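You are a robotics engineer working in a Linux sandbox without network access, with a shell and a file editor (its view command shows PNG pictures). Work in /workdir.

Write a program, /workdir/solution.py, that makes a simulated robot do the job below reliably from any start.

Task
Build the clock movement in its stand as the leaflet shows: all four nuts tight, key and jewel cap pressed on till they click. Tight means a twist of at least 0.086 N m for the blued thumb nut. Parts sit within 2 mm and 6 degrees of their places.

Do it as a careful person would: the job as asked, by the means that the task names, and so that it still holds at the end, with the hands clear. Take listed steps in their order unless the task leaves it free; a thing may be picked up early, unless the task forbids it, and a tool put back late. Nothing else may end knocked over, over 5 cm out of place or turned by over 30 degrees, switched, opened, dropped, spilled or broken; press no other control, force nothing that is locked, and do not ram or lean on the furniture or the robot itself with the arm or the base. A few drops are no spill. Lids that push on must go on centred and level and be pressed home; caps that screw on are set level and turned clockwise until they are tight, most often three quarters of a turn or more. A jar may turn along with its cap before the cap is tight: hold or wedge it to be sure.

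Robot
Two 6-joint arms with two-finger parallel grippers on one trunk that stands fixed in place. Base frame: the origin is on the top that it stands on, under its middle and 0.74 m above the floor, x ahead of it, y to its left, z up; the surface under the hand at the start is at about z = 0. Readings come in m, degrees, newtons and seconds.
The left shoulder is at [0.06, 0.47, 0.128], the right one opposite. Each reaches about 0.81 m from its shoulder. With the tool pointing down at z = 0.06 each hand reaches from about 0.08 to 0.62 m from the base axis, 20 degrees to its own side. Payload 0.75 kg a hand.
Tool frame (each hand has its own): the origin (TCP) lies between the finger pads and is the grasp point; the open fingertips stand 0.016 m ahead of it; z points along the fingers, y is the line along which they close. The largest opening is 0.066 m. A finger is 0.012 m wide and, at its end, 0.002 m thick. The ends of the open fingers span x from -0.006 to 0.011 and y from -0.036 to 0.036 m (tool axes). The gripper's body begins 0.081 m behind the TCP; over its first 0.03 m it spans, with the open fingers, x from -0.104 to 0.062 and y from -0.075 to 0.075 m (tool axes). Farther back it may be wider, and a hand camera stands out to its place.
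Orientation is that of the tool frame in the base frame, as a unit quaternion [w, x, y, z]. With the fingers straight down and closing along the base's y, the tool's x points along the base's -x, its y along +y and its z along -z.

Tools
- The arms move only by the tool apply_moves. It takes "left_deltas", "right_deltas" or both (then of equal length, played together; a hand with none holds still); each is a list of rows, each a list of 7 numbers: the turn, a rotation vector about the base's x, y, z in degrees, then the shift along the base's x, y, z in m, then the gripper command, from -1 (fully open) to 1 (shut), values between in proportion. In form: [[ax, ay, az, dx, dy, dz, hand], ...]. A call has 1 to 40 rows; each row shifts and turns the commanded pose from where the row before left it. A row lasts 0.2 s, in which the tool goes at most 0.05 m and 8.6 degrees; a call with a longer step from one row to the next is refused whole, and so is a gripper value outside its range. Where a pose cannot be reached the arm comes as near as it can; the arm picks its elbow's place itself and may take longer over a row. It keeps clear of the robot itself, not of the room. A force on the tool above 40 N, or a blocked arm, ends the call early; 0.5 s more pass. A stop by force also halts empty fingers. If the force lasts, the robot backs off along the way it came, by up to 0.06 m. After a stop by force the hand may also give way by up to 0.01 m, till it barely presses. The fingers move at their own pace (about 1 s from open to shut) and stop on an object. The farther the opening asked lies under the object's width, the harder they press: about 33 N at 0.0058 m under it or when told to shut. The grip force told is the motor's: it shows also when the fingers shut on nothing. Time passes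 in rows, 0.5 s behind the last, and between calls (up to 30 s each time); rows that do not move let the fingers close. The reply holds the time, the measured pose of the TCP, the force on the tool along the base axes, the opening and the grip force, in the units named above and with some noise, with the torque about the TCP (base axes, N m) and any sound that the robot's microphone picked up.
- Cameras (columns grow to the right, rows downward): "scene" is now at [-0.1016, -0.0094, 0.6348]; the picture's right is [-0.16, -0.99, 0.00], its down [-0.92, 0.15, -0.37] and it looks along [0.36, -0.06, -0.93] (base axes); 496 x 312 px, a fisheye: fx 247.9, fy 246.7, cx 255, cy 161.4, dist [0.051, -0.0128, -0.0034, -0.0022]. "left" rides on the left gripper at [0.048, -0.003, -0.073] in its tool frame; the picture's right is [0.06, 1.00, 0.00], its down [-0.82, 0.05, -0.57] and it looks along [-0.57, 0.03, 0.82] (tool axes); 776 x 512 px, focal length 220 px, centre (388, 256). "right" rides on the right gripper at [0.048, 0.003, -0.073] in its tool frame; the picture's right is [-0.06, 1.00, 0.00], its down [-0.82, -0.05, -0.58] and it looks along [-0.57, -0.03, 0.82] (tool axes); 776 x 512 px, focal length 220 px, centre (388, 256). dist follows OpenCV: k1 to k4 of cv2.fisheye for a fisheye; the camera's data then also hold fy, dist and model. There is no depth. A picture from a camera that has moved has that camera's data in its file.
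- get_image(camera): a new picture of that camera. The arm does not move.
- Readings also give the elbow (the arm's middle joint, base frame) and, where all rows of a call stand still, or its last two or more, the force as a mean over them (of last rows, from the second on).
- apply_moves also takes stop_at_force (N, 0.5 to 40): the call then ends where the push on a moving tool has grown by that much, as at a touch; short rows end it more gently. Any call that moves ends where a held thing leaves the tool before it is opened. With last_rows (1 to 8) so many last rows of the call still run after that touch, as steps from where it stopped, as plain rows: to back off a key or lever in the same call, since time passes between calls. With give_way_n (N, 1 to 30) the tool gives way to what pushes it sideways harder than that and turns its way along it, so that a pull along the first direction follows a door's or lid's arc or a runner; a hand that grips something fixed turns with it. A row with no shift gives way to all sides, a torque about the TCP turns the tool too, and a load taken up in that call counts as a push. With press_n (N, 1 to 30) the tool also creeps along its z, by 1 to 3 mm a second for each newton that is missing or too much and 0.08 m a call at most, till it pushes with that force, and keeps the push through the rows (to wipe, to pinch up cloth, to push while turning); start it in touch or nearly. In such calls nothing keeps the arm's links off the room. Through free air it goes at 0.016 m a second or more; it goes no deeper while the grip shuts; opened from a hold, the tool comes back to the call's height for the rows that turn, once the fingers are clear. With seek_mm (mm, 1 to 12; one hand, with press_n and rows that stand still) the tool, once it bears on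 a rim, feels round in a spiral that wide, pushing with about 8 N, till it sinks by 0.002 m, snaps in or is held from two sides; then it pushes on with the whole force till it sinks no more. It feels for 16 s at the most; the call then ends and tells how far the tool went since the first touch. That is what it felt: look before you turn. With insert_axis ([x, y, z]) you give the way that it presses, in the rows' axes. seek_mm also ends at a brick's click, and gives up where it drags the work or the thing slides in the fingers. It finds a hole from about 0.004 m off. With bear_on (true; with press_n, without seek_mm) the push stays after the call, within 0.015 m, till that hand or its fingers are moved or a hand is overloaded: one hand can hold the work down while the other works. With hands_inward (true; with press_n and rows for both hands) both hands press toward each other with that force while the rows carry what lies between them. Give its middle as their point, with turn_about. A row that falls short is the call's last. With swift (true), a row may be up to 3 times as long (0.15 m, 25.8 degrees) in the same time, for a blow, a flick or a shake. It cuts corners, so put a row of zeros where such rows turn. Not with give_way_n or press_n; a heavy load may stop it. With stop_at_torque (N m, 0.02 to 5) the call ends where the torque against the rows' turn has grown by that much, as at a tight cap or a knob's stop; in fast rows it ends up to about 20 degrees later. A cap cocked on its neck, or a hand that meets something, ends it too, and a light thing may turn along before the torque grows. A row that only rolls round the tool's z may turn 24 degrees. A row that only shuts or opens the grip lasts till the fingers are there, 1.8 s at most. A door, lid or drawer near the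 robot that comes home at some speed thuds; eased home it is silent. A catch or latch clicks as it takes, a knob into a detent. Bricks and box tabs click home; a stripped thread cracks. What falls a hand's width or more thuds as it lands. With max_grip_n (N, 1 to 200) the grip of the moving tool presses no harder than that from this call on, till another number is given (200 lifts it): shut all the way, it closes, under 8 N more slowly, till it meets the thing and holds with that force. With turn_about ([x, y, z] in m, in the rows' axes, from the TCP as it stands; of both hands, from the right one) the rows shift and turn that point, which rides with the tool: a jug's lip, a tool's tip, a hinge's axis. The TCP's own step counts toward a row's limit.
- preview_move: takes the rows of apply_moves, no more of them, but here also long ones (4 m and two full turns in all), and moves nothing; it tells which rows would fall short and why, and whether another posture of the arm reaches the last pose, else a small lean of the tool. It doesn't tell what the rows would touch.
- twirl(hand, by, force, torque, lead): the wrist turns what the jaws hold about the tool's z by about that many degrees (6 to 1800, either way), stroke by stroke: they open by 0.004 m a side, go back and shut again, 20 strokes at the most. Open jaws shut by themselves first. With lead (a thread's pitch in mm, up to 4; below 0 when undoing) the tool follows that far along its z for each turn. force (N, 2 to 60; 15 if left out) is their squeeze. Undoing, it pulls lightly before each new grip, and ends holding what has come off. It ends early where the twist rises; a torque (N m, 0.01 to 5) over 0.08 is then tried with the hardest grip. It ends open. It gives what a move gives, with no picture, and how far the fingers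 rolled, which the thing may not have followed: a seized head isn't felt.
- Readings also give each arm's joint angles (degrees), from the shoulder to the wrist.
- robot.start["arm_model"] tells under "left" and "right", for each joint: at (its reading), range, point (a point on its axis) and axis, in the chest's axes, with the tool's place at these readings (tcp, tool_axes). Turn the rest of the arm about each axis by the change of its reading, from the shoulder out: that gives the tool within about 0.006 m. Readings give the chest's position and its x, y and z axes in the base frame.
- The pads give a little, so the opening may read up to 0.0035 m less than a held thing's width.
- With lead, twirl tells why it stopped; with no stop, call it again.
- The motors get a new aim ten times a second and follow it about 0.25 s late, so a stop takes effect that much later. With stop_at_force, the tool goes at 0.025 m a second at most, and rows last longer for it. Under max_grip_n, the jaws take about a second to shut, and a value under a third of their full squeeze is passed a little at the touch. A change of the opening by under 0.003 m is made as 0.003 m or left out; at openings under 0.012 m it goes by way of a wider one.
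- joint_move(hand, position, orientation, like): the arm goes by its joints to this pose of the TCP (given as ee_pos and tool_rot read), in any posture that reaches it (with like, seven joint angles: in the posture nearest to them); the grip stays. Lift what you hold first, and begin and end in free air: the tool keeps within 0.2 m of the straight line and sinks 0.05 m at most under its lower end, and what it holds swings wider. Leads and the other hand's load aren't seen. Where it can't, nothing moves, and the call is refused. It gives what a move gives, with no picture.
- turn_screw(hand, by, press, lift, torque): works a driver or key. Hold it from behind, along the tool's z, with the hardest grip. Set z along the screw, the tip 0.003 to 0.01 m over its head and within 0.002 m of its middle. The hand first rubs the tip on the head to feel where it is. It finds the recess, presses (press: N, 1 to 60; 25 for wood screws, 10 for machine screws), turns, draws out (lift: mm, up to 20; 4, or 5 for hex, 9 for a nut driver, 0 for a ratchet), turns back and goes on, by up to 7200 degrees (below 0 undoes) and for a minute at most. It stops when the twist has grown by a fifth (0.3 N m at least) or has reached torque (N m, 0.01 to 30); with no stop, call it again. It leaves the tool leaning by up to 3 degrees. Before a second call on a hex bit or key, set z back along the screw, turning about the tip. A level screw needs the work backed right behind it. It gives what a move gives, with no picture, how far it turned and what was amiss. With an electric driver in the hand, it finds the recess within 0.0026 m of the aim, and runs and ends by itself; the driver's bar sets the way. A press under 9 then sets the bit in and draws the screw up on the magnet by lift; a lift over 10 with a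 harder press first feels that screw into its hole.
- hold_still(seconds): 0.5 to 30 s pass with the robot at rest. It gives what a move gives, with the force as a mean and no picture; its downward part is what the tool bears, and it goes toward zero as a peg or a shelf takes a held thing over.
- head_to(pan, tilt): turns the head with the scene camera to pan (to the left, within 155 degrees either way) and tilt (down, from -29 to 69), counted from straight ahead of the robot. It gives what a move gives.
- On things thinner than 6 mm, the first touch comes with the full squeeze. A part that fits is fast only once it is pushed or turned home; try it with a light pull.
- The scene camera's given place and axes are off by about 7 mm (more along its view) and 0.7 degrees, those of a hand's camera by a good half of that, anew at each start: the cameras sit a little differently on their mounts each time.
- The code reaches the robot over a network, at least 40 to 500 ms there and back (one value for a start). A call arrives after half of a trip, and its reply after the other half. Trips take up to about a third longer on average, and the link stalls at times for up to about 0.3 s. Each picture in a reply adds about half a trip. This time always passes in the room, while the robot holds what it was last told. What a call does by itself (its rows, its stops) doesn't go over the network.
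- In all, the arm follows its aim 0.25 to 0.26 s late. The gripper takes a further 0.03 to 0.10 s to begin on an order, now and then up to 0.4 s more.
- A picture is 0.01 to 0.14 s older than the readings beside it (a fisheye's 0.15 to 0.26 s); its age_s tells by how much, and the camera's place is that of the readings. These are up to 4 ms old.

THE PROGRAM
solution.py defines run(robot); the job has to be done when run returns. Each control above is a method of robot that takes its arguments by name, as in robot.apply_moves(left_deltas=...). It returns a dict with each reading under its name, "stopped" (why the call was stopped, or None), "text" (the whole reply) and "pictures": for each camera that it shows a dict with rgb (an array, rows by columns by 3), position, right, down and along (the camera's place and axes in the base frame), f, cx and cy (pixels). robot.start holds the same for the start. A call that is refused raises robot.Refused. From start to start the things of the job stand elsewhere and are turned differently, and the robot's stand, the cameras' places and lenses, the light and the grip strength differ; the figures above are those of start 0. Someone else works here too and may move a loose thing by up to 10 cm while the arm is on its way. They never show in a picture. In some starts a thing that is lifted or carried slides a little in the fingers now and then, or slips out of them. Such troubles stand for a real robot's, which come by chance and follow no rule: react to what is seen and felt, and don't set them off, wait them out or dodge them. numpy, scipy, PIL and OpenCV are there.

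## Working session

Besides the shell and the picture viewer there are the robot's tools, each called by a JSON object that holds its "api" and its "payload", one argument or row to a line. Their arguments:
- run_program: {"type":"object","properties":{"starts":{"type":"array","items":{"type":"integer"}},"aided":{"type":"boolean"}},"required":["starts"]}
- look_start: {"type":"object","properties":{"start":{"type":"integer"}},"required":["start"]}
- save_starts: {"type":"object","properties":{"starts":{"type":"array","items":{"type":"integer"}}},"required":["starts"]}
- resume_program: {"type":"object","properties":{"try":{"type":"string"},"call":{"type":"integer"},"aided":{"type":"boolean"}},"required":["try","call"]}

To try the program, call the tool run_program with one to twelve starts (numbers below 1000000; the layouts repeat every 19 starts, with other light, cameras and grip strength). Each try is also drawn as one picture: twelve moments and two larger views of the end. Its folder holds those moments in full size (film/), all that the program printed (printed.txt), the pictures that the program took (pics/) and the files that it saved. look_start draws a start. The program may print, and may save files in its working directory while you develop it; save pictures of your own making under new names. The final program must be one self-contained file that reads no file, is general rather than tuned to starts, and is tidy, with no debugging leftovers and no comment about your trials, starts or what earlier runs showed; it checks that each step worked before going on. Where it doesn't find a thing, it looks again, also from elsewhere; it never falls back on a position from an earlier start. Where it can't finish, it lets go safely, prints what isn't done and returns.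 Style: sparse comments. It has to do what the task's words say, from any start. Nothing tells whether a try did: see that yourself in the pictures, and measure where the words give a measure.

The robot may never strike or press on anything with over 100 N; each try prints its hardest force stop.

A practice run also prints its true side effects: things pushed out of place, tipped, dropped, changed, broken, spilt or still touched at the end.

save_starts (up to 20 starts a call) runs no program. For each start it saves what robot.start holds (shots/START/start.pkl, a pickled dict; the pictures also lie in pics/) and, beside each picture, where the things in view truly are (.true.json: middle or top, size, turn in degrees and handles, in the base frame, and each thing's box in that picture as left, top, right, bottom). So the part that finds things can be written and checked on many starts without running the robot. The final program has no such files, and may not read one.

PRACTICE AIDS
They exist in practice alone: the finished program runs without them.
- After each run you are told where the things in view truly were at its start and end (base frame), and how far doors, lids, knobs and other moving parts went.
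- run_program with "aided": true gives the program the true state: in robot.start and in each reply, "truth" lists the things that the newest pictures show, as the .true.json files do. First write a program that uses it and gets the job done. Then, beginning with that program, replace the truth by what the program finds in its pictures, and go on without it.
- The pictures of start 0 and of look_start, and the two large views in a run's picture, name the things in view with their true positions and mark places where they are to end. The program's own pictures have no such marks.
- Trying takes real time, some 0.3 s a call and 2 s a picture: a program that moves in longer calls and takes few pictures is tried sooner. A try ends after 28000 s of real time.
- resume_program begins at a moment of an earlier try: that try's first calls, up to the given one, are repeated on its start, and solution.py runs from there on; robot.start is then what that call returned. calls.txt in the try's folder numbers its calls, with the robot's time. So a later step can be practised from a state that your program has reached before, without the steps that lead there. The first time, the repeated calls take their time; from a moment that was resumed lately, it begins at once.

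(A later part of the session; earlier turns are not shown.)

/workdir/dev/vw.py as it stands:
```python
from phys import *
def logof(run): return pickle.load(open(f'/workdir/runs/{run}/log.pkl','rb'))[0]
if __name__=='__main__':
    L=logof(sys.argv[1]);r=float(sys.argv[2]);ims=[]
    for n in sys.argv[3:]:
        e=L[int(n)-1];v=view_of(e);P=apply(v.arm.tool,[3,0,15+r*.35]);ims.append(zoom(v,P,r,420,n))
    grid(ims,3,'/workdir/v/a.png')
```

```bash
cd /workdir; cat src/b_vision.py src/a_geom.py
```

```text
COLOUR_MIX = np.float32([[0.35, 0.45, 0.2], [0.8, -0.8, 0], [0.35, 0.35, -0.7]])


class Shape:
    """Edge samples and occluding solids of a rigid thing, in mm."""

    def __init__(self, spacing=1.2):
        self.spacing = spacing
        self.rows = np.zeros((0, 16))
        self.solids = np.zeros((0, 7))

    def _add(self, points, tangent, outward, side=0, radius=0, sign=0, weight=1, face=(0, 0, 0)):
        n = len(points)
        columns = [points, np.broadcast_to(tangent, (n, 3)), np.broadcast_to(outward, (n, 3))]
        columns += [np.broadcast_to(v, (n,))[:, None] for v in (side, radius, sign, weight)]
        self.rows = np.vstack([self.rows, np.hstack(columns + [np.broadcast_to(face, (n, 3))])])
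        return self

    def ring(self, radius, z, at=(0, 0), arc=(0, 360), upright=False, **kind):
        n = max(3, int(np.radians(arc[1] - arc[0]) * max(radius, 2.5) / self.spacing + 0.37))
        a = np.radians(arc[0] + (arc[1] - arc[0]) * (np.arange(n) + 0.5) / n)
        out = np.c_[np.cos(a), np.sin(a), 0 * a]
        points, tangent = out * radius + [at[0], at[1], z], np.cross(UP, out)
        order = [0, 2, 1] if upright else [0, 1, 2]
        return self._add(points[:, order], tangent[:, order], out[:, order], **kind)

    def underside(self, bore, *rings, at=(0, 0)):
        """The bore and the rings (radius, z) that show only from below."""
        for radius, z in rings:
            self.ring(radius, z, at, face=-UP)
        return self.ring(bore, 0, at, sign=-1, weight=2, face=-UP)

    @property
    def total(self):
        return self.rows[self.rows[:, 15] >= 0, 12].sum()

    def line(self, a, b, outward, **kind):
        a, b = np.array(a, float), np.array(b, float)
        n = max(1, int(norm(b - a) / self.spacing + 0.37))
        points = a + (b - a) * ((np.arange(n) + 0.5) / n)[:, None]
        return self._add(points, unit(b - a), np.array(outward, float), **kind)

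    def wall(self, radius, z0, z1, at=(0, 0), **kind):
        for side in (-1, 1):
            self.line((*at, z0), (*at, z1), UP, side=side, radius=radius, **kind)
        return self

    def solid(self, radius, z0, z1, at=(0, 0), bore=-1, upright=False):
        self.solids = np.vstack([self.solids, [*at, radius, bore, z0, z1, upright]])
        return self

    def joined(self, other, offset, weight=0.0):
        both = Shape(self.spacing)
        rows, solids = other.rows.copy(), other.solids.copy()
        rows[:, :3] += offset
        rows[:, 12] *= weight
        for s in solids:
            x, y, z = np.array(offset)[[0, 2, 1]] if s[6] else offset
            s[[0, 1, 4, 5]] += x, y, z, z
        both.rows = np.vstack([self.rows, rows]) if weight else self.rows
        both.solids = np.vstack([self.solids, solids])
        return both

    def cloud(self):
        """Points all over the solids' surfaces, about a millimetre apart."""
        parts = []
        for x, y, radius, _, z0, z1, upright in self.solids:
            n = int(2 * np.pi * radius) + 1
            rim = np.c_[np.cos(np.arange(n) * 2 * np.pi / n), np.sin(np.arange(n) * 2 * np.pi / n), np.zeros(n)] * radius
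            layers = [lattice(radius, 1.0) + UP * z for z in (z0, z1)] + [rim + UP * z for z in np.linspace(z0, z1, int(z1 - z0) + 2)]
            parts.append((np.vstack(layers) + [x, y, 0])[:, [0, 2, 1] if upright else [0, 1, 2]])
        return np.vstack(parts)

    def hides(self, points, eye, margin=-0.08):
        hidden = np.zeros(len(points), bool)
        for upright, order in ((0, [0, 1, 2]), (1, [0, 2, 1])):
            s = self.solids[self.solids[:, 6] == upright]
            if not len(s):
                continue
            p = points[:, order]
            d = eye[order] - p
            dz = np.where(np.abs(d[:, 2:]) < 1e-6, 1e-6, d[:, 2:])
            t0, t1 = (s[:, 4] - margin - p[:, 2:]) / dz, (s[:, 5] + margin - p[:, 2:]) / dz
            lo, hi = np.clip(np.minimum(t0, t1), 0, 1), np.clip(np.maximum(t0, t1), 0, 1)
            x, y = p[:, :1] - s[:, 0], p[:, 1:2] - s[:, 1]
            dx, dy = d[:, :1], d[:, 1:2]
            t = np.clip(-(x * dx + y * dy) / (dx * dx + dy * dy + 1e-9), lo, hi)
            near, first, last = (np.hypot(x + k * dx, y + k * dy) for k in (t, lo, hi))
            hidden |= ((hi > lo) & (near < s[:, 2] + margin) & (np.maximum(first, last) > s[:, 3] - margin)).any(1)
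        return hidden

    def seen_from(self, eye):
        """Sample points and their outward directions, with silhouettes placed for this eye."""
        points, outward = self.rows[:, :3].copy(), self.rows[:, 6:9].copy()
        wall = self.rows[:, 9] != 0
        d = eye[:2] - points[wall, :2]
        radius = self.rows[wall, 10]
        spread = np.arccos(np.minimum(radius / np.maximum(np.hypot(*d.T), 1e-6), 1))
        a = np.arctan2(d[:, 1], d[:, 0]) + self.rows[wall, 9] * spread
        outward[wall] = np.c_[np.cos(a), np.sin(a), 0 * a]
        points[wall] += outward[wall] * radius[:, None]
        return points, outward


def sample(image, uv):
    flat = uv.reshape(uv.shape[0], -1, 2).astype(np.float32)
    values = cv2.remap(image, flat, None, cv2.INTER_LINEAR, borderMode=cv2.BORDER_REPLICATE)
    return values.reshape(uv.shape[:-1] + image.shape[2:])


@functools.lru_cache(14)
def gradients(view):
    colour = cv2.GaussianBlur(cv2.transform(view.rgb.astype(np.float32), COLOUR_MIX), (0, 0), 0.6)
    return [cv2.Scharr(colour, -1, k, 1 - k).astype(np.int16) for k in (1, 0)]


class View:
    """A hand camera's picture."""

    def __init__(self, picture):
        self.rgb = picture["rgb"][:400].copy()
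        self.f = picture["f"]
        self.centre = np.array([picture["cx"], picture["cy"]]) - 0.5
        self.size = np.array(self.rgb.shape[1::-1])
        axes = np.c_[picture["right"], picture["down"], picture["along"]]
        self.read = pose(Rotation.from_matrix(axes).as_matrix(), np.array(picture["position"]) * 1000)
        self.pose = self.read
        self.blocked = np.zeros(self.rgb.shape[:2], np.uint8)
        self.level = cv2.blur(cv2.transform(self.rgb, COLOUR_MIX[:1]), (7, 7))

    def mask_fingers(self, lens, width):
        for side in (-1, 1):
            corners = np.array(FINGER_OUTLINE) * [1, side, 1] + [0, side * width / 2, 0]
            uv = self.pixels(apply(inverse(lens), corners))
            below = [[uv[-1, 0], 2000], [uv[0, 0], 2000]]
            cv2.fillPoly(self.blocked, [np.vstack([uv, below]).round().astype(np.int32)], 1)
        self.blocked = cv2.dilate(self.blocked, np.ones((5, 5)))

    def altered(self, where, blocked):
        other = copy.copy(self)
        other.pose, other.blocked = where, blocked
        other.__dict__.pop("edge_maps", None)
        return other

    def without(self, points):
        """The same view with whatever these points cover left out."""
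        cover = np.zeros_like(self.blocked)
        cv2.fillConvexPoly(cover, cv2.convexHull(self.project(points).clip(-2000, 2000).astype(np.int32)), 1)
        return self.altered(self.pose, self.blocked | cv2.dilate(cover, np.ones((7, 7))))

    def edge_maps(self):
        """Edge clarity for eight directions of the normal, widened by a pixel or two."""
        dx, dy = (slope.astype(np.float32) / 32 for slope in gradients(self))
        ones = np.ones((1, 3), np.float32)
        xx, xy, yy = (cv2.GaussianBlur(cv2.transform(p, ones), (3, 3), 0.6) for p in (dx * dx, dx * dy, dy * dy))
        half, maps = (1.5 + np.float32(0.035) * self.level) ** 2, []
        for a in np.arange(8) * np.pi / 8:
            c, s = float(np.cos(a)), float(np.sin(a))
            across = np.maximum(c * c * xx + 2 * c * s * xy + s * s * yy, 0)
            net = np.maximum(np.sqrt(across) - 1.5 * np.sqrt(np.maximum(xx + yy - across, 0)), 0) ** 2
            clarity = (255 * net / (net + half)).astype(np.uint8) * (1 - self.blocked)
            maps.append(cv2.GaussianBlur(clarity, (0, 0), 0.8))
        return np.array(maps)

    def pixels(self, in_camera):
        return in_camera[..., :2] / np.maximum(in_camera[..., 2:], 1.0) * self.f + self.centre

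    def project(self, points):
        return self.pixels(apply(inverse(self.pose), points))

    def rays(self, uv):
        flat = (np.asarray(uv, float) - self.centre) / self.f
        return np.concatenate([flat, np.ones_like(flat[..., :1])], -1) @ self.pose[:3, :3].T

    def on_level(self, uv, z):
        ray = self.rays(uv)
        return self.pose[:3, 3] + ray * ((z - self.pose[2, 3]) / np.minimum(ray[..., 2:], -1e-3))

    def on_mat(self):
        return self.on_level(np.dstack(np.meshgrid(*map(np.arange, self.size))), 0)

    def clear(self, uv):
        inside = np.all((uv > 2) & (uv < self.size - 3), -1)
        at = np.clip(uv + 0.5, 0, self.size - 1).astype(int)
        return inside & (self.blocked[at[..., 1], at[..., 0]] == 0)

    def outline(self, shape, where, eye=None):
        """The visible edge samples: index, point in the camera's frame, pixel and outward pixel normal."""
        to_camera = inverse(self.pose if eye is None else eye) @ where
        origin = inverse(to_camera)[:3, 3]
        points, outward = shape.seen_from(origin)
        seen = apply(to_camera, points)
        uv = self.pixels(seen)
        along = self.pixels(apply(to_camera, points + 0.1 * shape.rows[:, 3:6])) - uv
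        away = self.pixels(apply(to_camera, points + 0.1 * outward)) - uv
        normal = unit(along[:, ::-1] * [1, -1])
        normal *= np.where((normal * away).sum(1) < 0, -1, 1)[:, None]
        length = np.linalg.norm(along, axis=1) * 10 * seen[:, 2] / self.f
        facing = (shape.rows[:, 13:] * (origin - points)).sum(1) >= 0
        keep = np.flatnonzero(self.clear(uv) & facing & (seen[:, 2] > 15) & (length > 0.15))
        keep = keep[~shape.hides(points[keep], origin)]
        weight = shape.rows[keep, 12] * np.minimum(length[keep], 1)
        return keep, seen[keep], uv[keep], normal[keep], weight

    def strength(self, uv, normal, sign):
        """How clearly an edge with this normal runs through each pixel, from 0 to 1, and its raw slope."""
        tangent = normal[..., ::-1] * [1, -1]
        gx, gy = (sum(sample(slope, uv + k * tangent) for k in (-1, 0, 1)) / 96 for slope in gradients(self))
        across = gx * normal[..., :1] + gy * normal[..., 1:]
        slope = np.linalg.norm(across, axis=-1)
        askew = np.linalg.norm(gx * tangent[..., :1] + gy * tangent[..., 1:], axis=-1)
        net = np.maximum(slope - askew, 0) * np.where(sign * across[..., 0] > 0, 0.15, 1)
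        half = 1.5 + 0.035 * sample(self.level, uv)
        return net ** 2 / (net ** 2 + half ** 2), slope

    def nearest_edges(self, uv, normal, sign, reach):
        steps = np.arange(-np.ceil(reach) - 1, np.ceil(reach) + 1.1, 0.5)
        line = uv[:, None] + steps[:, None] * normal[:, None]
        clarity, slope = self.strength(line, normal[:, None], sign[:, None])
        left, mid, right = slope[:, :-4], slope[:, 2:-2], slope[:, 4:]
        peak = (mid >= slope[:, 1:-3]) & (mid > slope[:, 3:-1]) & self.clear(line[:, 2:-2])
        offset = steps[2:-2] + np.clip(0.5 * (left - right) / np.minimum(left - 2 * mid + right, -1e-3), -0.5, 0.5)
        merit = peak * clarity[:, 2:-2] * mid ** 0.5 * np.exp(-(offset / reach) ** 2 * 1.5)
        at = np.arange(len(uv)), merit.argmax(1)
        return offset[at], (peak * clarity[:, 2:-2])[at]


class Fit:
    def __init__(self, where, info, score, seen):
        self.pose, self.info, self.score, self.seen = where, info, score, seen


def fit(shape, views, where, prior=None, centre=None, reaches=(5, 3.5, 2.5, 2, 1.5, 1.5)):
    """Moves a shape's pose onto the edges in the views; prior is an information matrix about centre."""
    centre = where if centre is None else centre
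    prior = np.eye(6) * 1e-4 if prior is None else prior
    info, score, seen = prior, 0.0, 0.0
    for reach in reaches:
        slopes, offsets, weights, counts = [], [], [], []
        for view in views:
            keep, points, uv, normal, weight = view.outline(shape, where)
            if not len(keep):
                continue
            offset, clarity = view.nearest_edges(uv, normal, shape.rows[keep, 11], reach)
            depth = points[:, 2:]
            pull = np.c_[normal, -(normal * points[:, :2]).sum(1, keepdims=True) / depth] * view.f / depth
            pull = pull @ view.pose[:3, :3].T
            arm = apply(view.pose, points) - where[:3, 3]
            slopes.append(np.c_[np.radians(np.cross(arm, pull)), pull])
            offsets.append(offset)
            weights.append(weight * clarity)
            counts.append(weight)
        if not slopes:
            return Fit(where, prior, 0.0, 0.0)
        slopes, offsets, weights, counts = map(np.concatenate, (slopes, offsets, weights, counts))
        drift, step, scale = gap(where, centre), np.zeros(6), 0.35 * reach
        for _ in range(4):
            w = weights / (1 + ((offsets - slopes @ step) / scale) ** 2) / (scale + 0.3) ** 2
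            info = slopes.T @ (slopes * w[:, None]) + prior
            step = np.linalg.solve(info, slopes.T @ (w * offsets) - prior @ drift)
        where = nudged(where, step)
        seen = counts.sum() / shape.total
        score = (weights * np.exp(-((offsets - slopes @ step) / 1.0) ** 2)).sum() / counts.sum()
    return Fit(where, info, score, seen)


def scan(shape, views, where, offsets):
    """A quick edge score of the shape shifted by each of the offsets."""
    total, count = np.zeros(len(offsets)), 1e-6
    for view in views:
        _, _, uv, normal, weight = view.outline(shape, where)
        if weight.sum() < 0.15 * shape.total:
            continue
        uv, normal, weight = (values[::len(uv) // 150 + 1] for values in (uv, normal, weight))
        moved = view.project(where[:3, 3] + offsets) - view.project(where[:3, 3])
        u, v = ((np.int32(uv[:, k] * 8 + 4) + np.int32(moved[:, k, None] * 8)) >> 3 for k in (0, 1))
        direction = np.int32(np.round(np.arctan2(normal[:, 1], normal[:, 0]) * 8 / np.pi)) % 8
        rows, columns = view.blocked.shape
        at = (direction * rows + v.clip(0, rows - 1)) * columns + u.clip(0, columns - 1)
        total += view.edge_maps.take(at) @ np.float32(weight / 255)
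        count += weight.sum()
    return total / count


def lattice(radius, step):
    k = np.arange(-(radius // step), radius // step + 1) * step
    points = np.array([(x, y, 0) for x in k for y in k], float)
    return points[np.hypot(points[:, 0], points[:, 1]) <= radius]


def spread(turns, shifts, axes=np.eye(3)):
    """The information matrix of independent errors (degrees, mm) along the given axes."""
    info = np.zeros((6, 6))
    info[:3, :3] = axes @ np.diag(1 / (np.ones(3) * turns) ** 2) @ axes.T
    info[3:, 3:] = axes @ np.diag(1 / (np.ones(3) * shifts) ** 2) @ axes.T
    return info
import contextlib
import copy
import functools
import itertools

import cv2
import numpy as np
from scipy.optimize import linear_sum_assignment
from scipy.spatial import ConvexHull
from scipy.spatial.transform import Rotation

UP = np.array([0.0, 0.0, 1.0])
DOWN = np.diag([-1.0, 1.0, -1.0])


def unit(v):
    v = np.asarray(v, float)
    return v / np.maximum(np.linalg.norm(v, axis=-1, keepdims=True), 1e-12)


def norm(v):
    return float(np.linalg.norm(v))


def wrap(angle, period=360.0):
    return (angle + period / 2) % period - period / 2


def turn(degrees):
    return cv2.Rodrigues(np.radians(np.asarray(degrees, float)))[0]


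def turn_of(matrix):
    return Rotation.from_matrix(matrix[:3, :3]).as_rotvec(degrees=True)


def rot_x(a):
    c, s = np.cos(np.radians(a)), np.sin(np.radians(a))
    return np.array([[1, 0, 0], [0, c, -s], [0, s, c]])


def rot_y(a):
    c, s = np.cos(np.radians(a)), np.sin(np.radians(a))
    return np.array([[c, 0, s], [0, 1, 0], [-s, 0, c]])


def rot_z(a):
    c, s = np.cos(np.radians(a)), np.sin(np.radians(a))
    return np.array([[c, -s, 0], [s, c, 0], [0, 0, 1]])


def pose(rotation=None, position=(0, 0, 0)):
    t = np.eye(4)
    if rotation is not None:
        t[:3, :3] = rotation
    t[:3, 3] = position
    return t


def inverse(t):
    return pose(t[:3, :3].T, -t[:3, :3].T @ t[:3, 3])


def apply(t, points):
    return np.asarray(points, float) @ t[:3, :3].T + t[:3, 3]


def nudged(t, step):
    """Turns a pose about its own origin by step[:3] (degrees) and shifts it by step[3:]."""
    return pose(turn(step[:3]) @ t[:3, :3], t[:3, 3] + step[3:])


def shifted(t, offset):
    return pose(t[:3, :3], t[:3, 3] + offset)


def gap(a, b):
    """The step that nudges pose b onto pose a."""
    return np.r_[turn_of(a[:3, :3] @ b[:3, :3].T), a[:3, 3] - b[:3, 3]]


def heading(v):
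    return float(np.degrees(np.arctan2(v[1], v[0])))


def angle_between(a, b):
    return float(np.degrees(np.arccos(np.clip(unit(a) @ unit(b), -1, 1))))


def swing(a, b):
    """The smallest rotation that takes direction a to direction b."""
    return turn(unit(np.cross(a, b)) * angle_between(a, b))


def both_halves(axes):
    """Applies a rotation to both halves of a step."""
    return np.kron(np.eye(2), axes[:3, :3])


def lever(arm):
    """Carries a step over to a point that lies arm away."""
    carry = np.eye(6)
    carry[3:, :3] = np.radians(np.cross(np.eye(3), arm)).T
    return carry
```

```bash
cd /workdir; cat src/c_arm.py; cat dev/build.py dev/chaos.py dev/harness.py
```

```text
JOINT_LOW = np.array([-170, -100, 8, -170, 8, -170])
JOINT_HIGH = np.array([170, 66, 172, 170, 122, 170])
LENS = {side: pose(Rotation.from_matrix([[-0.06 * side, -0.8163, -0.5745], [0.9982, -0.049 * side, -0.0344 * side],
                                         [0, -0.5755, 0.8178]]).as_matrix(), (47.8, 2.87 * side, -73.1))
        for side in (1, -1)}


def shoulder(side):
    return np.array([60.0, -470.0 * side, 128.0])


def chain(side, q):
    """The tool's pose for six joint angles, with each joint's axis and a point on it."""
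    top = shoulder(side)
    base = rot_z(side * q[0])
    upper = base @ rot_y(q[1])
    elbow = top + upper @ [60, 0, 300]
    fore = upper @ rot_y(q[2] - 90)
    wrist = elbow + fore[:, 0] * 300
    rolled = fore @ rot_x(side * q[3])
    hand = rolled @ rot_y(q[4]) @ rot_x(side * q[5])
    axes = np.array([side * UP, base[:, 1], base[:, 1], side * fore[:, 0], rolled[:, 1], side * hand[:, 0]])
    tool = pose(np.c_[-hand[:, 2], hand[:, 1], hand[:, 0]], wrist + 200 * hand[:, 0])
    return tool, axes, np.array([top, top, elbow, wrist, wrist, wrist])


def forward(side, q):
    return chain(side, q)[0]


def joints_for(side, tool, longest=598.0):
    """Joint angles that reach a tool pose with the elbow up, or None."""
    x, y, z = tool[:3, 3] - 200 * tool[:3, 2] - shoulder(side)
    out, upper = np.hypot(x, y), np.hypot(60, 300)
    span = np.hypot(out, z)
    if not 190 < span < longest:
        return None
    rise = np.arctan2(z, out) + np.arccos((upper ** 2 + span ** 2 - 300 ** 2) / (2 * upper * span))
    dip = np.degrees(np.arctan2(upper * np.sin(rise) - z, out - upper * np.cos(rise)))
    swivel, lean = heading((x, y)), np.degrees(np.arctan2(300, 60) - rise)
    hand = (rot_z(swivel) @ rot_y(dip)).T @ np.c_[tool[:3, 2], tool[:3, 1], -tool[:3, 0]]
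    q = np.array([side * swivel, lean, dip + 90 - lean, side * heading((-hand[2, 0], hand[1, 0])),
                  np.degrees(np.arccos(np.clip(hand[0, 0], -1, 1))), side * heading((hand[0, 2], hand[0, 1]))])
    return q if np.all((q > JOINT_LOW) & (q < JOINT_HIGH)) else None


def hand_axes(yaw, pitch=0.0, roll=0.0):
    """Tool axes with the fingers leaning by pitch toward the heading yaw and the camera behind them."""
    return rot_z(yaw) @ rot_y(-pitch) @ rot_x(roll) @ DOWN


class Arm:
    """One arm, moved and read in calibrated coordinates (mm, degrees)."""

    def __init__(self, robot, name, on_reply):
        self.robot, self.name, self.on_reply = robot, name, on_reply
        self.side = 1 if name == "right" else -1
        self.errors = np.zeros(12)
        self.grip, self.bias, self.looks = -1.0, np.zeros(3), 0
        self.take(robot.start)
        self.axis = -UP

    def take(self, reply):
        w, x, y, z = reply[self.name + "_tool_rot"]
        self.read = pose(Rotation.from_quat([x, y, z, w]).as_matrix(), np.array(reply[self.name + "_ee_pos"]) * 1000)
        self.q = np.delete(reply[self.name + "_joint angles"], 2).astype(float)
        self.width = reply[self.name + "_width"] * 1000
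        self.force = np.array(reply[self.name + "_force"])
        self.torque = np.array(reply[self.name + "_torque"])
        self.stopped, self.text = reply.get("stopped"), reply.get("text", "")

    def correction(self, q):
        return forward(self.side, q + self.errors[:6]) @ inverse(forward(self.side, q))

    @property
    def mount_error(self):
        return pose(turn(self.errors[6:9]), self.errors[9:])

    @property
    def lens(self):
        return LENS[self.side] @ self.mount_error

    @property
    def tool(self):
        return self.correction(self.q) @ shifted(self.read, self.bias)

    def place(self, view):
        view.pose = self.correction(view.q) @ view.read @ self.mount_error
        return view

    def as_read(self, target):
        q = joints_for(self.side, target, 605)
        return shifted(inverse(self.correction(self.q if q is None else q - self.errors[:6])) @ target, -self.bias)

    def call(self, control, **arguments):
        self.on_reply(getattr(self.robot, control)(**arguments))

    def rows(self, steps, **options):
        for first in range(0, len(steps), 40):
            rows = [[*map(float, s[:3]), *(float(v) / 1000 for v in s[3:]), self.grip] for s in steps[first:first + 40]]
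            self.call("apply_moves", **{self.name + "_deltas": rows}, **options)
            for step in steps[first:first + 40]:
                self.axis = turn(step[:3]) @ self.axis
            if self.stopped or angle_between(self.axis, self.read[:3, 2]) > 6:
                self.axis = self.read[:3, 2]
            if self.stopped:
                return False
        return True

    def steps_through(self, targets, speed=30.0, turning=8.0):
        steps, last = [], self.read
        for target in map(self.as_read, targets):
            step = gap(target, last)
            n = int(max(norm(step[:3]) / turning, norm(step[3:]) / speed)) + 1
            steps += [step / n] * n
            last = target
        return steps

    def line(self, *targets, speed=30.0, rest=0, **options):
        return self.rows(self.steps_through(targets, speed) + [np.zeros(6)] * rest, **options)

    def go(self, *targets, speed=30.0, within=7.0):
        """Follows the targets and makes up for the slack that the joints have on the way."""
        free = self.line(*targets, speed=speed)
        for _ in range(2):
            if free and norm(gap(targets[-1], self.tool)[3:]) > within:
                free = self.line(targets[-1], speed=min(speed, 10))
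        return free and norm(gap(targets[-1], self.tool)[3:]) < 25

    def lift(self, height, speed=8.0):
        return self.go(self.raised(self.tool, self.tool[2, 3] + height), speed=speed, within=max(height / 3, 4))

    def arc(self, begin, end):
        """Poses along a joint-space path that sinks no lower than its lower end."""
        first, last = (joints_for(self.side, tool, 605) for tool in (begin, end))
        if last is None:
            return [end]
        first = self.q + self.errors[:6] if first is None else first
        n, floor = int(np.abs(last - first).max() / 4) + 1, min(begin[2, 3], end[2, 3])
        path = [forward(self.side, first + (last - first) * (k + 1) / n) for k in range(n)]
        return [self.raised(tool, floor) for tool in path]

    def raised(self, tool, level):
        """The pose lifted to at least this level, leaning outward as far as the reach demands."""
        if tool[2, 3] >= level:
            return tool
        hinge = unit(np.cross(tool[:3, 3] - shoulder(self.side), UP))
        for lean in range(0, 45, 3):
            lifted = nudged(tool, np.r_[hinge * lean, 0, 0, level - tool[2, 3]])
            if joints_for(self.side, lifted, 588) is not None:
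                return lifted
        return shifted(tool, UP * (level - tool[2, 3]))

    def roll(self, angle, pace=22.0, **options):
        """Turns about the commanded tool axis, so that only the last joint moves."""
        n = int(abs(angle) / pace) + 1
        return self.rows([np.r_[self.axis * angle / n, 0, 0, 0]] * n, **options)

    def true_axis(self, angles):
        """Rolls through these joint angles and learns the commanded axis from the tool's wobble."""
        seen = []
        for angle in angles:
            self.roll(self.side * (angle - self.q[5]))
            seen.append(self.read[:3, :3])
        terms = np.vstack([np.c_[np.eye(2), axes[:2, :2]] for axes in seen])
        wobble = np.linalg.lstsq(terms, np.concatenate([axes[:2, 2] for axes in seen]), rcond=None)[0][2:]
        self.axis = unit(self.axis + seen[-1][:, :2] @ wobble)

    def centre(self, point, aside=0.7, level=1.6):
        for _ in range(10):
            miss = point - self.tool[:3, 3]
            if norm(miss[:2]) < aside and abs(miss[2]) < level:
                break
            self.rows([np.r_[0, 0, 0, miss * [0.6, 0.6, 0.9]], np.zeros(6)])

    def set_opening(self, width, **options):
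        self.grip = float(np.clip(1 - width / 33, -1, 1))
        self.rows([np.zeros(6)], **options)

    def look(self):
        view = View(self.robot.get_image(camera=self.name)["pictures"][self.name])
        return self.adopt(view)

    def adopt(self, view):
        view.arm, view.q, view.width = self, self.q, self.width
        view.mask_fingers(self.lens, self.width)
        self.looks += 1
        told = (view.read @ inverse(LENS[self.side]))[:3, 3] - self.read[:3, 3]
        self.bias = self.bias + (told - self.bias) / min(self.looks, 4)
        return self.place(view)
import glob,sys,ast,re
src='\n\n'.join(open(f).read() for f in sorted(glob.glob('/workdir/src/*.py')))
mode=sys.argv[1]
if mode=='final':
    lines=src.split('\n');drop=set()
    for n in ast.walk(ast.parse(src)):
        if isinstance(n,ast.Expr) and isinstance(n.value,ast.Call) and getattr(n.value.func,'id','')=='note': drop|=set(range(n.lineno-1,n.end_lineno))
        if isinstance(n,ast.FunctionDef) and n.name=='note': drop|=set(range(n.lineno-1,n.end_lineno+2))
    src='\n'.join(l for i,l in enumerate(lines) if i not in drop)
else:
    h=open('/workdir/dev/harness.py').read()
    src+=h.replace('    #EXTRA\n',open(f'/workdir/dev/{mode}.py').read() if mode!='dev' else '')
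compile(src,'solution.py','exec');open('/workdir/solution.py','w').write(src);print(mode,src.count('\n'),'lines')
    import os
    key = int(os.getcwd().split('start')[-1]); rng = np.random.default_rng(key)
    victims = [k for i, k in enumerate(ORDER) if (i + key) % 3 == 0]
    pick, install = Hands.pick, Job.install
    def pick2(s, part, plan):
        hold = pick(s, part, plan)
        if part.kind in victims:
            victims.remove(part.kind); a = hold.arm
            a.go(a.raised(a.tool, rng.uniform(90, 150)))
            a.line(shifted(a.tool, unit((s.plate[:3, 3] - a.tool[:3, 3]) * [1, 1, 0]) * rng.uniform(0, 30)))
            note('CHAOS drop', part.kind.name, hold.where[:3, 3].round())
            a.set_opening(min(a.width + 8, 66)); a.set_opening(0); hold.check()
        return hold
    def install2(s, kind, seat):
        try: install(s, kind, seat)
        except Unfinished as e:
            print('SKIPPED', e); s.withdraw(); s.hold = None
    Hands.pick, Job.install = pick2, install2


import pickle, time, traceback
np.set_printoptions(precision=2, suppress=True, linewidth=200)
LOG, MOVES = [], []
_run = run


def run(robot):
    global note, print
    import builtins
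    t = time.time(); out = open('notes.txt', 'w'); J = []
    def note(*w):
        builtins.print(f'[{round(time.time()-t)}s {len(LOG)}p {len(MOVES)}m]', *w, file=out, flush=True)
    def print(*w):
        builtins.print(*w); note('PRINT', *w)
    init = Job.__init__
    def patched(s, r):
        init(s, r); J.append(s)
    Job.__init__ = patched
    def look(s):
        b = J[0]; r = s.robot.get_image(camera=s.name); p = dict(r['pictures'][s.name])
        v = s.adopt(View(p)); p['rgb'] = cv2.imencode('.png', p['rgb'][:400])[1]
        LOG.append(dict(tag='', arm=s.name, pic=p, truth=r.get('truth'), plate=b.plate.copy(), state={a.name: dict(q=a.q, read=a.read, width=a.width, errors=a.errors.copy()) for a in b.arms}))
        return v
    Arm.look = look
    call = Arm.call
    def call2(s, control, **k):
        call(s, control, **k)
        rows = np.array(k.get(s.name + '_deltas', [[0] * 7]))
        MOVES.append(dict(arm=s.name, pic=len(LOG), n=len(rows), step=rows.sum(0)[:6] * [1, 1, 1, 1e3, 1e3, 1e3], grip=s.grip, tool=s.tool, q=s.q, width=s.width, force=s.force, torque=s.torque, stopped=s.stopped))
        if s.stopped and 'twist' not in str(s.stopped) and 'torque' not in str(s.stopped): note('   STOPPED', s.name, str(s.stopped)[:90], s.tool[:3, 3].round(), s.force)
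    Arm.call = call2
    follow = Hold.follow
    def follow2(s, view):
        LOG[-1].update(kind=s.kind.name, before=s.settled.copy()); follow(s, view); LOG[-1]['after'] = s.pose.copy()
    Hold.follow = follow2
    #EXTRA
    try: _run(robot)
    except Exception:
        note(traceback.format_exc()); builtins.print(traceback.format_exc()[-600:])
    finally:
        j = J[0]; pickle.dump((j.calibration.held, j.ground.astype(np.float16)), open('state.pkl', 'wb'))
        pickle.dump((LOG, robot.start.get('truth')), open('log.pkl', 'wb')); pickle.dump(MOVES, open('moves.pkl', 'wb'))
        builtins.print('real', round(time.time() - t), 's', len(LOG), 'pics')
```

```bash
cd /workdir; cat src/g_map.py; cat dev/relay.py /tmp/u3.py; ls; ls tries 2>/dev/null | tail -20
```

```text
MAT, WOOD, GLARE, STEEL, BRASS, BLUE, RED, UNSEEN = range(8)
CELL, BOARD_TOP = 2, 8.0
LEVELS = np.array([2, 5, 8, 11, 14, 17, 20, 24, 28, 32, 36, 40, 44])
GRID = np.dstack(np.meshgrid(*(np.arange(n // CELL) * CELL + low for n, low in zip(MAP_SIZE, MAP_ORIGIN)), [0], indexing="ij"))
FIXED = np.maximum.reduce([height * (np.linalg.norm(GRID - middle, axis=2) < radius) for middle, radius, height in (
    ((0, 0, 0), 52, 25), ((-5, 0, 0), 40, 600), *(((60, y, 0), *size) for y in (-470, 470) for size in ((108, 45), (75, 190))))]).astype(np.float32)


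def chroma(rgb):
    logs = np.log(cv2.GaussianBlur(rgb.astype(np.float32), (0, 0), 0.7) + 8)
    return logs[..., 0] - logs[..., 1], logs[..., 2] - logs[..., 1], logs[..., 1]


def mat_colour(views):
    """The green mat's chroma, as one camera renders it."""
    red, blue, light = (np.concatenate(part) for part in zip(*(chroma(view.rgb[:200:3, ::3]) for view in views)))
    mat = (light > 4) & (red < np.percentile(red[light > 4], 8) + 0.07)
    for _ in range(2):
        colour = np.median(red[mat]), np.median(blue[mat])
        mat = (light > 4) & (np.abs(red - colour[0]) < 0.06) & (np.abs(blue - colour[1]) < 0.06)
    return colour


def materials(view, mat):
    red, blue, light = chroma(view.rgb)
    red, blue, coded = red - mat[0], blue - mat[1], np.clip(light * 40, 0, 255).astype(np.uint8)
    even = cv2.absdiff(coded, cv2.medianBlur(coded, 15)) < 11
    pale = even & (blue > -0.34) & (red < 0.5)
    tests = {UNSEEN: view.blocked > 0, MAT: even & (np.abs(red) < 0.085) & (np.abs(blue) < 0.1),
             WOOD: pale & (red > 0.2) & (blue < -0.06), GLARE: pale & (view.rgb[..., 0] > 245),
             BLUE: blue > 0.3, RED: red > 0.55, BRASS: blue < -0.34}
    return np.select(list(tests.values()), list(tests), STEEL).astype(np.uint8)


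def disc(diameter):
    return cv2.getStructuringElement(cv2.MORPH_ELLIPSE, (int(diameter / CELL) | 1,) * 2)


def covered(view, points, margin=0):
    """The pixels within the hull of these points."""
    mask = np.zeros_like(view.blocked)
    ahead = points[apply(inverse(view.pose), points)[:, 2] > 5]
    if len(ahead):
        cv2.fillConvexPoly(mask, cv2.convexHull(view.project(ahead).clip(-9000, 9000).round().astype(np.int32)), 1)
    return cv2.dilate(mask, np.ones((2 * margin + 1,) * 2)) > 0


def vote(views, masks, z):
    """The share of the views in which each cell of the level z falls on the mask, and their weight."""
    total = np.zeros((*MAP_SIZE // CELL, 2), np.float32)
    for view, mask in zip(views, masks):
        lens = np.array([[view.f, 0, view.centre[0]], [0, view.f, view.centre[1]], [0, 0, 1]])
        spread_out = np.c_[[0, CELL, 0], [CELL, 0, 0], np.r_[MAP_ORIGIN, z] - view.pose[:3, 3]]
        total += cv2.warpPerspective(np.dstack([mask * view.trust, view.trust]).astype(np.float32), lens @ view.pose[:3, :3].T @ spread_out,
                                     total.shape[1::-1], flags=cv2.INTER_LINEAR | cv2.WARP_INVERSE_MAP)
    return total[..., 0] / (total[..., 1] + 1e-3), total[..., 1]


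def coarse_cells(points):
    return tuple(at // CELL for at in cells(points))


def fine(coarse):
    return np.kron(coarse, np.ones((CELL, CELL))).astype(np.float32)


def inside(where, half):
    return (np.abs(apply(inverse(where), GRID)[..., :2]) < half).all(2)


def silhouette(view, points):
    """The window of the picture round these points, and their mask in it."""
    uv = view.project(points).round().astype(int)
    low, high = np.clip(uv.min(0) - 9, 0, view.size - 1), np.clip(uv.max(0) + 10, 1, view.size)
    uv = uv[((uv >= low) & (uv < high)).all(1)] - low
    mask = np.zeros((high - low)[::-1], np.uint8)
    mask[uv[:, 1], uv[:, 0]] = 1
    return np.s_[low[1]:high[1], low[0]:high[0]], cv2.morphologyEx(mask, cv2.MORPH_CLOSE, np.ones((3, 3)))


class Layout:
    """What a round of views tells of the bench: boards, tall things, and small things standing about."""

    def __init__(self, views, plate, earlier=None):
        self.views, self.plate = views, plate
        self.taken = (FIXED > 0) | inside(plate, (90, 52))
        for view in views:
            self.prepare(view)
        self.boards = earlier.boards if earlier else self.find_boards()
        self.floor = sum((inside(*board) for board in self.boards), 0 * FIXED).clip(0, 1) * BOARD_TOP
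        self.tall = earlier.tall if earlier else self.find_tall()
        self.shunned = cv2.dilate(np.maximum(self.tall, FIXED), disc(14)) > 0
        for view in views:
            self.mark_oddities(view)

    def add(self, view):
        self.prepare(view)
        self.mark_oddities(view)
        self.views.append(view)

    def prepare(self, view):
        view.materials = materials(view, view.arm.mat)
        far = np.linalg.norm(view.on_mat() - view.pose[:3, 3], axis=2)
        usable = view.blocked == 0
        for corners in (((-89, -51, -PLATE_TOP), (89, 51, 2)), ((-74, -42, 0), (74, 42, 58))):
            usable &= ~covered(view, apply(self.plate, box_points(*corners, 20)))
        view.trust = (np.clip((400 - far) / 170, 0, 1) ** 2 * usable).astype(np.float16)

    def share(self, kinds, z):
        return vote(self.views, [np.isin(view.materials, kinds) for view in self.views], z)

    def level(self, points):
        return self.floor[coarse_cells(points)]

    def find_boards(self):
        wood, weight = self.share((WOOD, GLARE), BOARD_TOP)
        grain = self.share((WOOD,), BOARD_TOP)[0]
        bare = (self.share((MAT,), BOARD_TOP)[0] > 0.25) | (weight < 0.05) | self.taken
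        count, labels = cv2.connectedComponents(cv2.morphologyEx((~bare).astype(np.uint8), cv2.MORPH_OPEN, disc(62)))
        boards = []
        for area in (labels == k for k in range(1, count)):
            middle, size, angle = cv2.minAreaRect(GRID[area][:, :2].astype(np.float32))
            if wood[area].mean() > 0.5 and grain[area].mean() > 0.15 and max(size) < 250:
                boards.append((pose(rot_z(angle), (*middle, 0)), np.array(size) / 2 + 0.5))
        return boards

    def find_tall(self):
        """The leaflets, as slopes that rise from where the mat ends."""
        hidden = np.uint8((self.share((MAT,), 0)[0] < 0.2) & (self.floor == 0) & ~self.taken & (GRID[..., 0] > 300))
        hidden = cv2.dilate(hidden & cv2.dilate(cv2.morphologyEx(hidden, cv2.MORPH_OPEN, disc(70)), disc(24)), disc(8))
        return np.minimum(cv2.distanceTransform(hidden, cv2.DIST_L2, 5) * CELL * 2.8, 275)

    def mark_oddities(self, view):
        """Marks the pixels that are neither mat nor board."""
        view.odd = view.materials > MAT
        for where, half in self.boards:
            outer = covered(view, apply(where, box_points((*-half - 2, 0), (*half + 2, BOARD_TOP), 20)), 2)
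            inner = covered(view, apply(where, box_points((*-half + 5, BOARD_TOP), (*half - 5, BOARD_TOP), 20)))
            view.odd &= ~outer | (view.materials > GLARE)
            view.trust[outer & ~inner & (view.materials < BRASS)] *= 0.05
        view.trust[self.shunned[coarse_cells(view.on_mat())]] = 0

    def explain(self, part):
        for view in self.views:
            if apply(inverse(view.pose), part.middle)[2] > 50:
                window, mask = silhouette(view, part.cloud())
                view.trust[window][cv2.dilate(mask, np.ones((9, 9))) > 0] = 0

    def carve(self):
        """For each level, the cells that most views see as odd."""
        masks = [cv2.dilate(view.odd.astype(np.uint8), np.ones((3, 3))) for view in self.views]
        free = ~self.taken & ~self.shunned
        shares = [vote(self.views, masks, z) for z in LEVELS]
        return np.array([(share > 0.62) & (weight > 0.4) & free & (z > self.floor) for z, (share, weight) in zip(LEVELS, shares)])

    def spots(self):
        """Where things seem to stand, the bulkiest first."""
        filled = self.carve()
        bulk = cv2.GaussianBlur((filled * np.exp(-LEVELS / 30)[:, None, None]).sum(0), (0, 0), 3.0)
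        bulk += 1e-9 * np.arange(bulk.size).reshape(bulk.shape)
        peaks = (bulk >= cv2.dilate(bulk, disc(22))) & (bulk > 0.3) & inside(pose(None, (300, 0, 0)), (310, 540)) & ~self.shunned
        return list(GRID[peaks][np.argsort(-bulk[peaks])].astype(float))

    def ground(self):
        """The heights of all that has not been explained as a part."""
        filled = self.carve()
        rooted = np.cumprod(filled | (LEVELS[:, None, None] <= self.floor), axis=0) * filled
        things = (rooted * LEVELS[:, None, None]).max(0)
        things = np.where(things > self.floor + 4, np.minimum(things + 3, 15), 0)
        return np.maximum(self.bare(), fine(things))

    def bare(self):
        return fine(np.maximum.reduce([self.floor, self.tall, FIXED]))
from vw import *
import load
def layout_of(run,ranges,extra=()):
    """Layout from picture numbers; mat colours from the calibration views"""
    L=logof(run);cal=[view_of(e) for e in L[5:24]]
    mats={n:mat_colour([v for v in cal if v.arm.name==n]) for n in('left','right')}
    def V(a,b):
        vs=[view_of(e) for e in L[a-1:b]]
        for i,v in enumerate(vs): v.arm.mat=mats[v.arm.name];v.no=a+i
        return vs
    first=Layout(V(5,56),L[56]['plate'])
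    return first,[Layout(V(a,b),L[b-1]['plate'],first) for a,b in ranges]
def terms(part,views):
    for view in views:
        found = fit(part.kind.shape, [view], part.pose, spread(0.3, (2, 2, 0.5)), reaches=(3.5, 2.5, 1.5, 1.5))
        window, mask = silhouette(view, apply(found.pose, part.kind.cloud))
        odd, inner = view.odd[window], (mask > 0) & (view.materials[window] != UNSEEN)
        outer = (cv2.dilate(mask, np.ones((13, 13))) > cv2.dilate(mask, np.ones((7, 7)))) & (view.trust[window] > 0)
        st=view.materials[window][inner]
        print('   ',view.no,round(found.score,2),round(found.seen,2),'spill',round(odd[outer].sum() / (outer.sum() + 5),2),'fill',round(odd[inner].mean(),2),'col',round(off_colour(part.kind,st,.17),2))
import sys;sys.path.insert(0,'/workdir/dev')
from relay import *
first,lays=layout_of('034_start2',[(278,285),(445,452)]);ims=[]
first7,l7=layout_of('034_start7',[(196,203)])
for lay,kind,spot in ((lays[0],RATCHET,(385,43,0.)),(lays[1],RATCHET,(378,30,0.)),(l7[0],STRAIGHT,(342,-67,0.))):
    spot=np.array(spot);views=best_views(lay.views,spot)
    print([s.round()[:2] for s in lay.spots() if norm(s-spot)<45],[v.no for v in views],len(matches(lay,spot,[kind],False)))
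    part=match(kind,views,spot,{0.,8.},False);print(part.middle,part.tilt,part.merit);terms(part,views)
    ims+=[draw(v,[(kind.shape,part.pose)],size=300) for v in (views*4)[:4]]
grid(ims,4,'/workdir/v/a.png')
dev
pics
runs
shots
show.py
solution.py
src
start0
v
```

```bash
cd /workdir/dev; cat vw.py; cat load.py 2>/dev/null | head -20; cat edit.py; ls ../runs | tail -14; grep -n "thumb nut at\|sight" ../runs/034_start1/notes.txt | sed -n '25,50p' | cut -c1-150
```

```text
from phys import *
def logof(run): return pickle.load(open(f'/workdir/runs/{run}/log.pkl','rb'))[0]
if __name__=='__main__':
    L=logof(sys.argv[1]);r=float(sys.argv[2]);ims=[]
    for n in sys.argv[3:]:
        e=L[int(n)-1];v=view_of(e);P=apply(v.arm.tool,[3,0,15+r*.35]);ims.append(zoom(v,P,r,420,n))
    grid(ims,3,'/workdir/v/a.png')
import glob,sys,pickle,time
from scipy.optimize import least_squares
sys.path.insert(0,'/workdir/dev')
_src=''.join(open(f).read()+'\n\n' for f in sorted(glob.glob('/workdir/src/*.py')))
open('/tmp/_all.py','w').write(_src)
exec(compile(_src,'/tmp/_all.py','exec'))
from plot import plot,grid
np.set_printoptions(precision=2,suppress=True,linewidth=200)
def draw(view,items,scale=3,box=None,label='',reach=2,size=None):
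    """items: list of (shape,pose)"""
    outs=[view.outline(s,w) for s,w in items]
    if box is None:
        uv=np.vstack([o[2] for o in outs])
        if len(uv)==0: uv=np.array([[388,200.]])
        lo=uv.min(0)-10;hi=uv.max(0)+10
        if size: c=(lo+hi)/2;r=(hi-lo).max()/2;lo,hi=c-r,c+r
        box=(*lo,*hi)
    x0,y0,x1,y1=[int(v) for v in box]
    if size: scale=size/max(x1-x0,y1-y0)
    M=np.array([[scale,0,-(x0-.5)*scale-.5],[0,scale,-(y0-.5)*scale-.5]],float)
def edit(f,*pairs):
    f='/workdir/src/'+f;s=open(f).read()
    for a,b in pairs:
        if isinstance(a,tuple):
            i=s.index(a[0]);j=s.index(a[1],i) if a[1] else len(s);s=s[:i]+b+s[j:]
        else:
            assert s.count(a)==1,(f,a,s.count(a));s=s.replace(a,b)
    open(f,'w').write(s)
031_start8
032_start0
032_start15
032_start16
032_start17
032_start18
032_start9
033_start15
034_start1
034_start11
034_start2
034_start3
034_start6
034_start7
320:[746s 195p 993m]    sight 0.68 [0.  0.  0.2 0.8 1.1 0.8]
321:[747s 196p 995m]    sight 0.67 [ 0.   0.3  0.  -0.4 -0.1  0.9]
328:[782s 206p 1029m]    sight 0.89 [ 2.1  0.1  0.5 -0.   0.3  0.5]
329:[784s 207p 1031m]    sight 0.77 [ 0.8  0.2  0.3  0.1 -0.1 -0.1]
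352:[809s 211p 1077m] thumb nut at [ 353. -172.   14.] tilt 0 right 75 20 cost 0.6 direct
353:[812s 212p 1081m]    sight 0.14 [ 0.   0.  -0.  -6.1  8.1  0.1]
356:[825s 218p 1096m] thumb nut at [  75. -258.    7.] tilt 0 right 75 10 cost 0.7 direct
357:[827s 219p 1098m]    sight 0.88 [-0.  -0.   0.  -0.   0.2 -0.1]
358:[828s 220p 1100m]    sight 0.86 [-0.1 -0.  -0.  -0.  -0.1  0.2]
363:[844s 227p 1123m] thumb nut at [367.  28.   5.] tilt 0 left 195 10 cost 1.0 direct
364:[848s 228p 1126m]    sight 0.87 [-0.   0.  -0.  -0.4  0.   0.3]
365:[849s 229p 1128m]    sight 0.79 [-0.   0.1 -0.  -0.1 -0.2 -0.6]
395:[1024s 235p 1342m] thumb nut at [ 396. -246.   14.] tilt 0 right 75 20 cost 1.4 direct
396:[1028s 236p 1345m]    sight 0.88 [-0.   0.  -0.   0.1 -0.4 -0. ]
397:[1029s 237p 1347m]    sight 0.87 [-0.1  0.1 -0.  -0.1 -0.2  0.3]
433:[1205s 243p 1509m] thumb nut at [ 104. -261.    4.] tilt 0 right 105 10 cost 0.0 direct
434:[1209s 244p 1513m]    sight 0.69 [-0.1 -0.   0.   0.4 -0.1  0.3]
435:[1210s 245p 1515m]    sight 0.67 [-0.1 -0.   0.  -0.  -0.  -0.2]
573:[3413s 262p 4162m] thumb nut at [ 391. -331.   14.] tilt 0 right 75 10 cost 0.1 direct
574:[3415s 263p 4165m]    sight 0.89 [ 0.  -0.   0.   0.3  0.3  0.1]
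575:[3416s 264p 4167m]    sight 0.84 [ 0.   0.   0.  -0.1 -0.   0. ]
615:[3882s 273p 4541m]    sight 0.86 [ 0.1 -0.1  0.   0.9  0.4 -0.1]
616:[3883s 274p 4543m]    sight 0.85 [ 0.1 -0.2 -0.  -0.1  0.   0.2]
637:[3919s 279p 4587m]    sight 0.58 [-0.  -0.   0.   0.6  0.2  1. ]
638:[3920s 280p 4589m]    sight 0.54 [-0.  -0.   0.  -0.  -0.   0.3]
645:[3943s 288p 4620m]    sight 0.52 [ 0.   0.   0.  -0.4  0.4  1.4]
```

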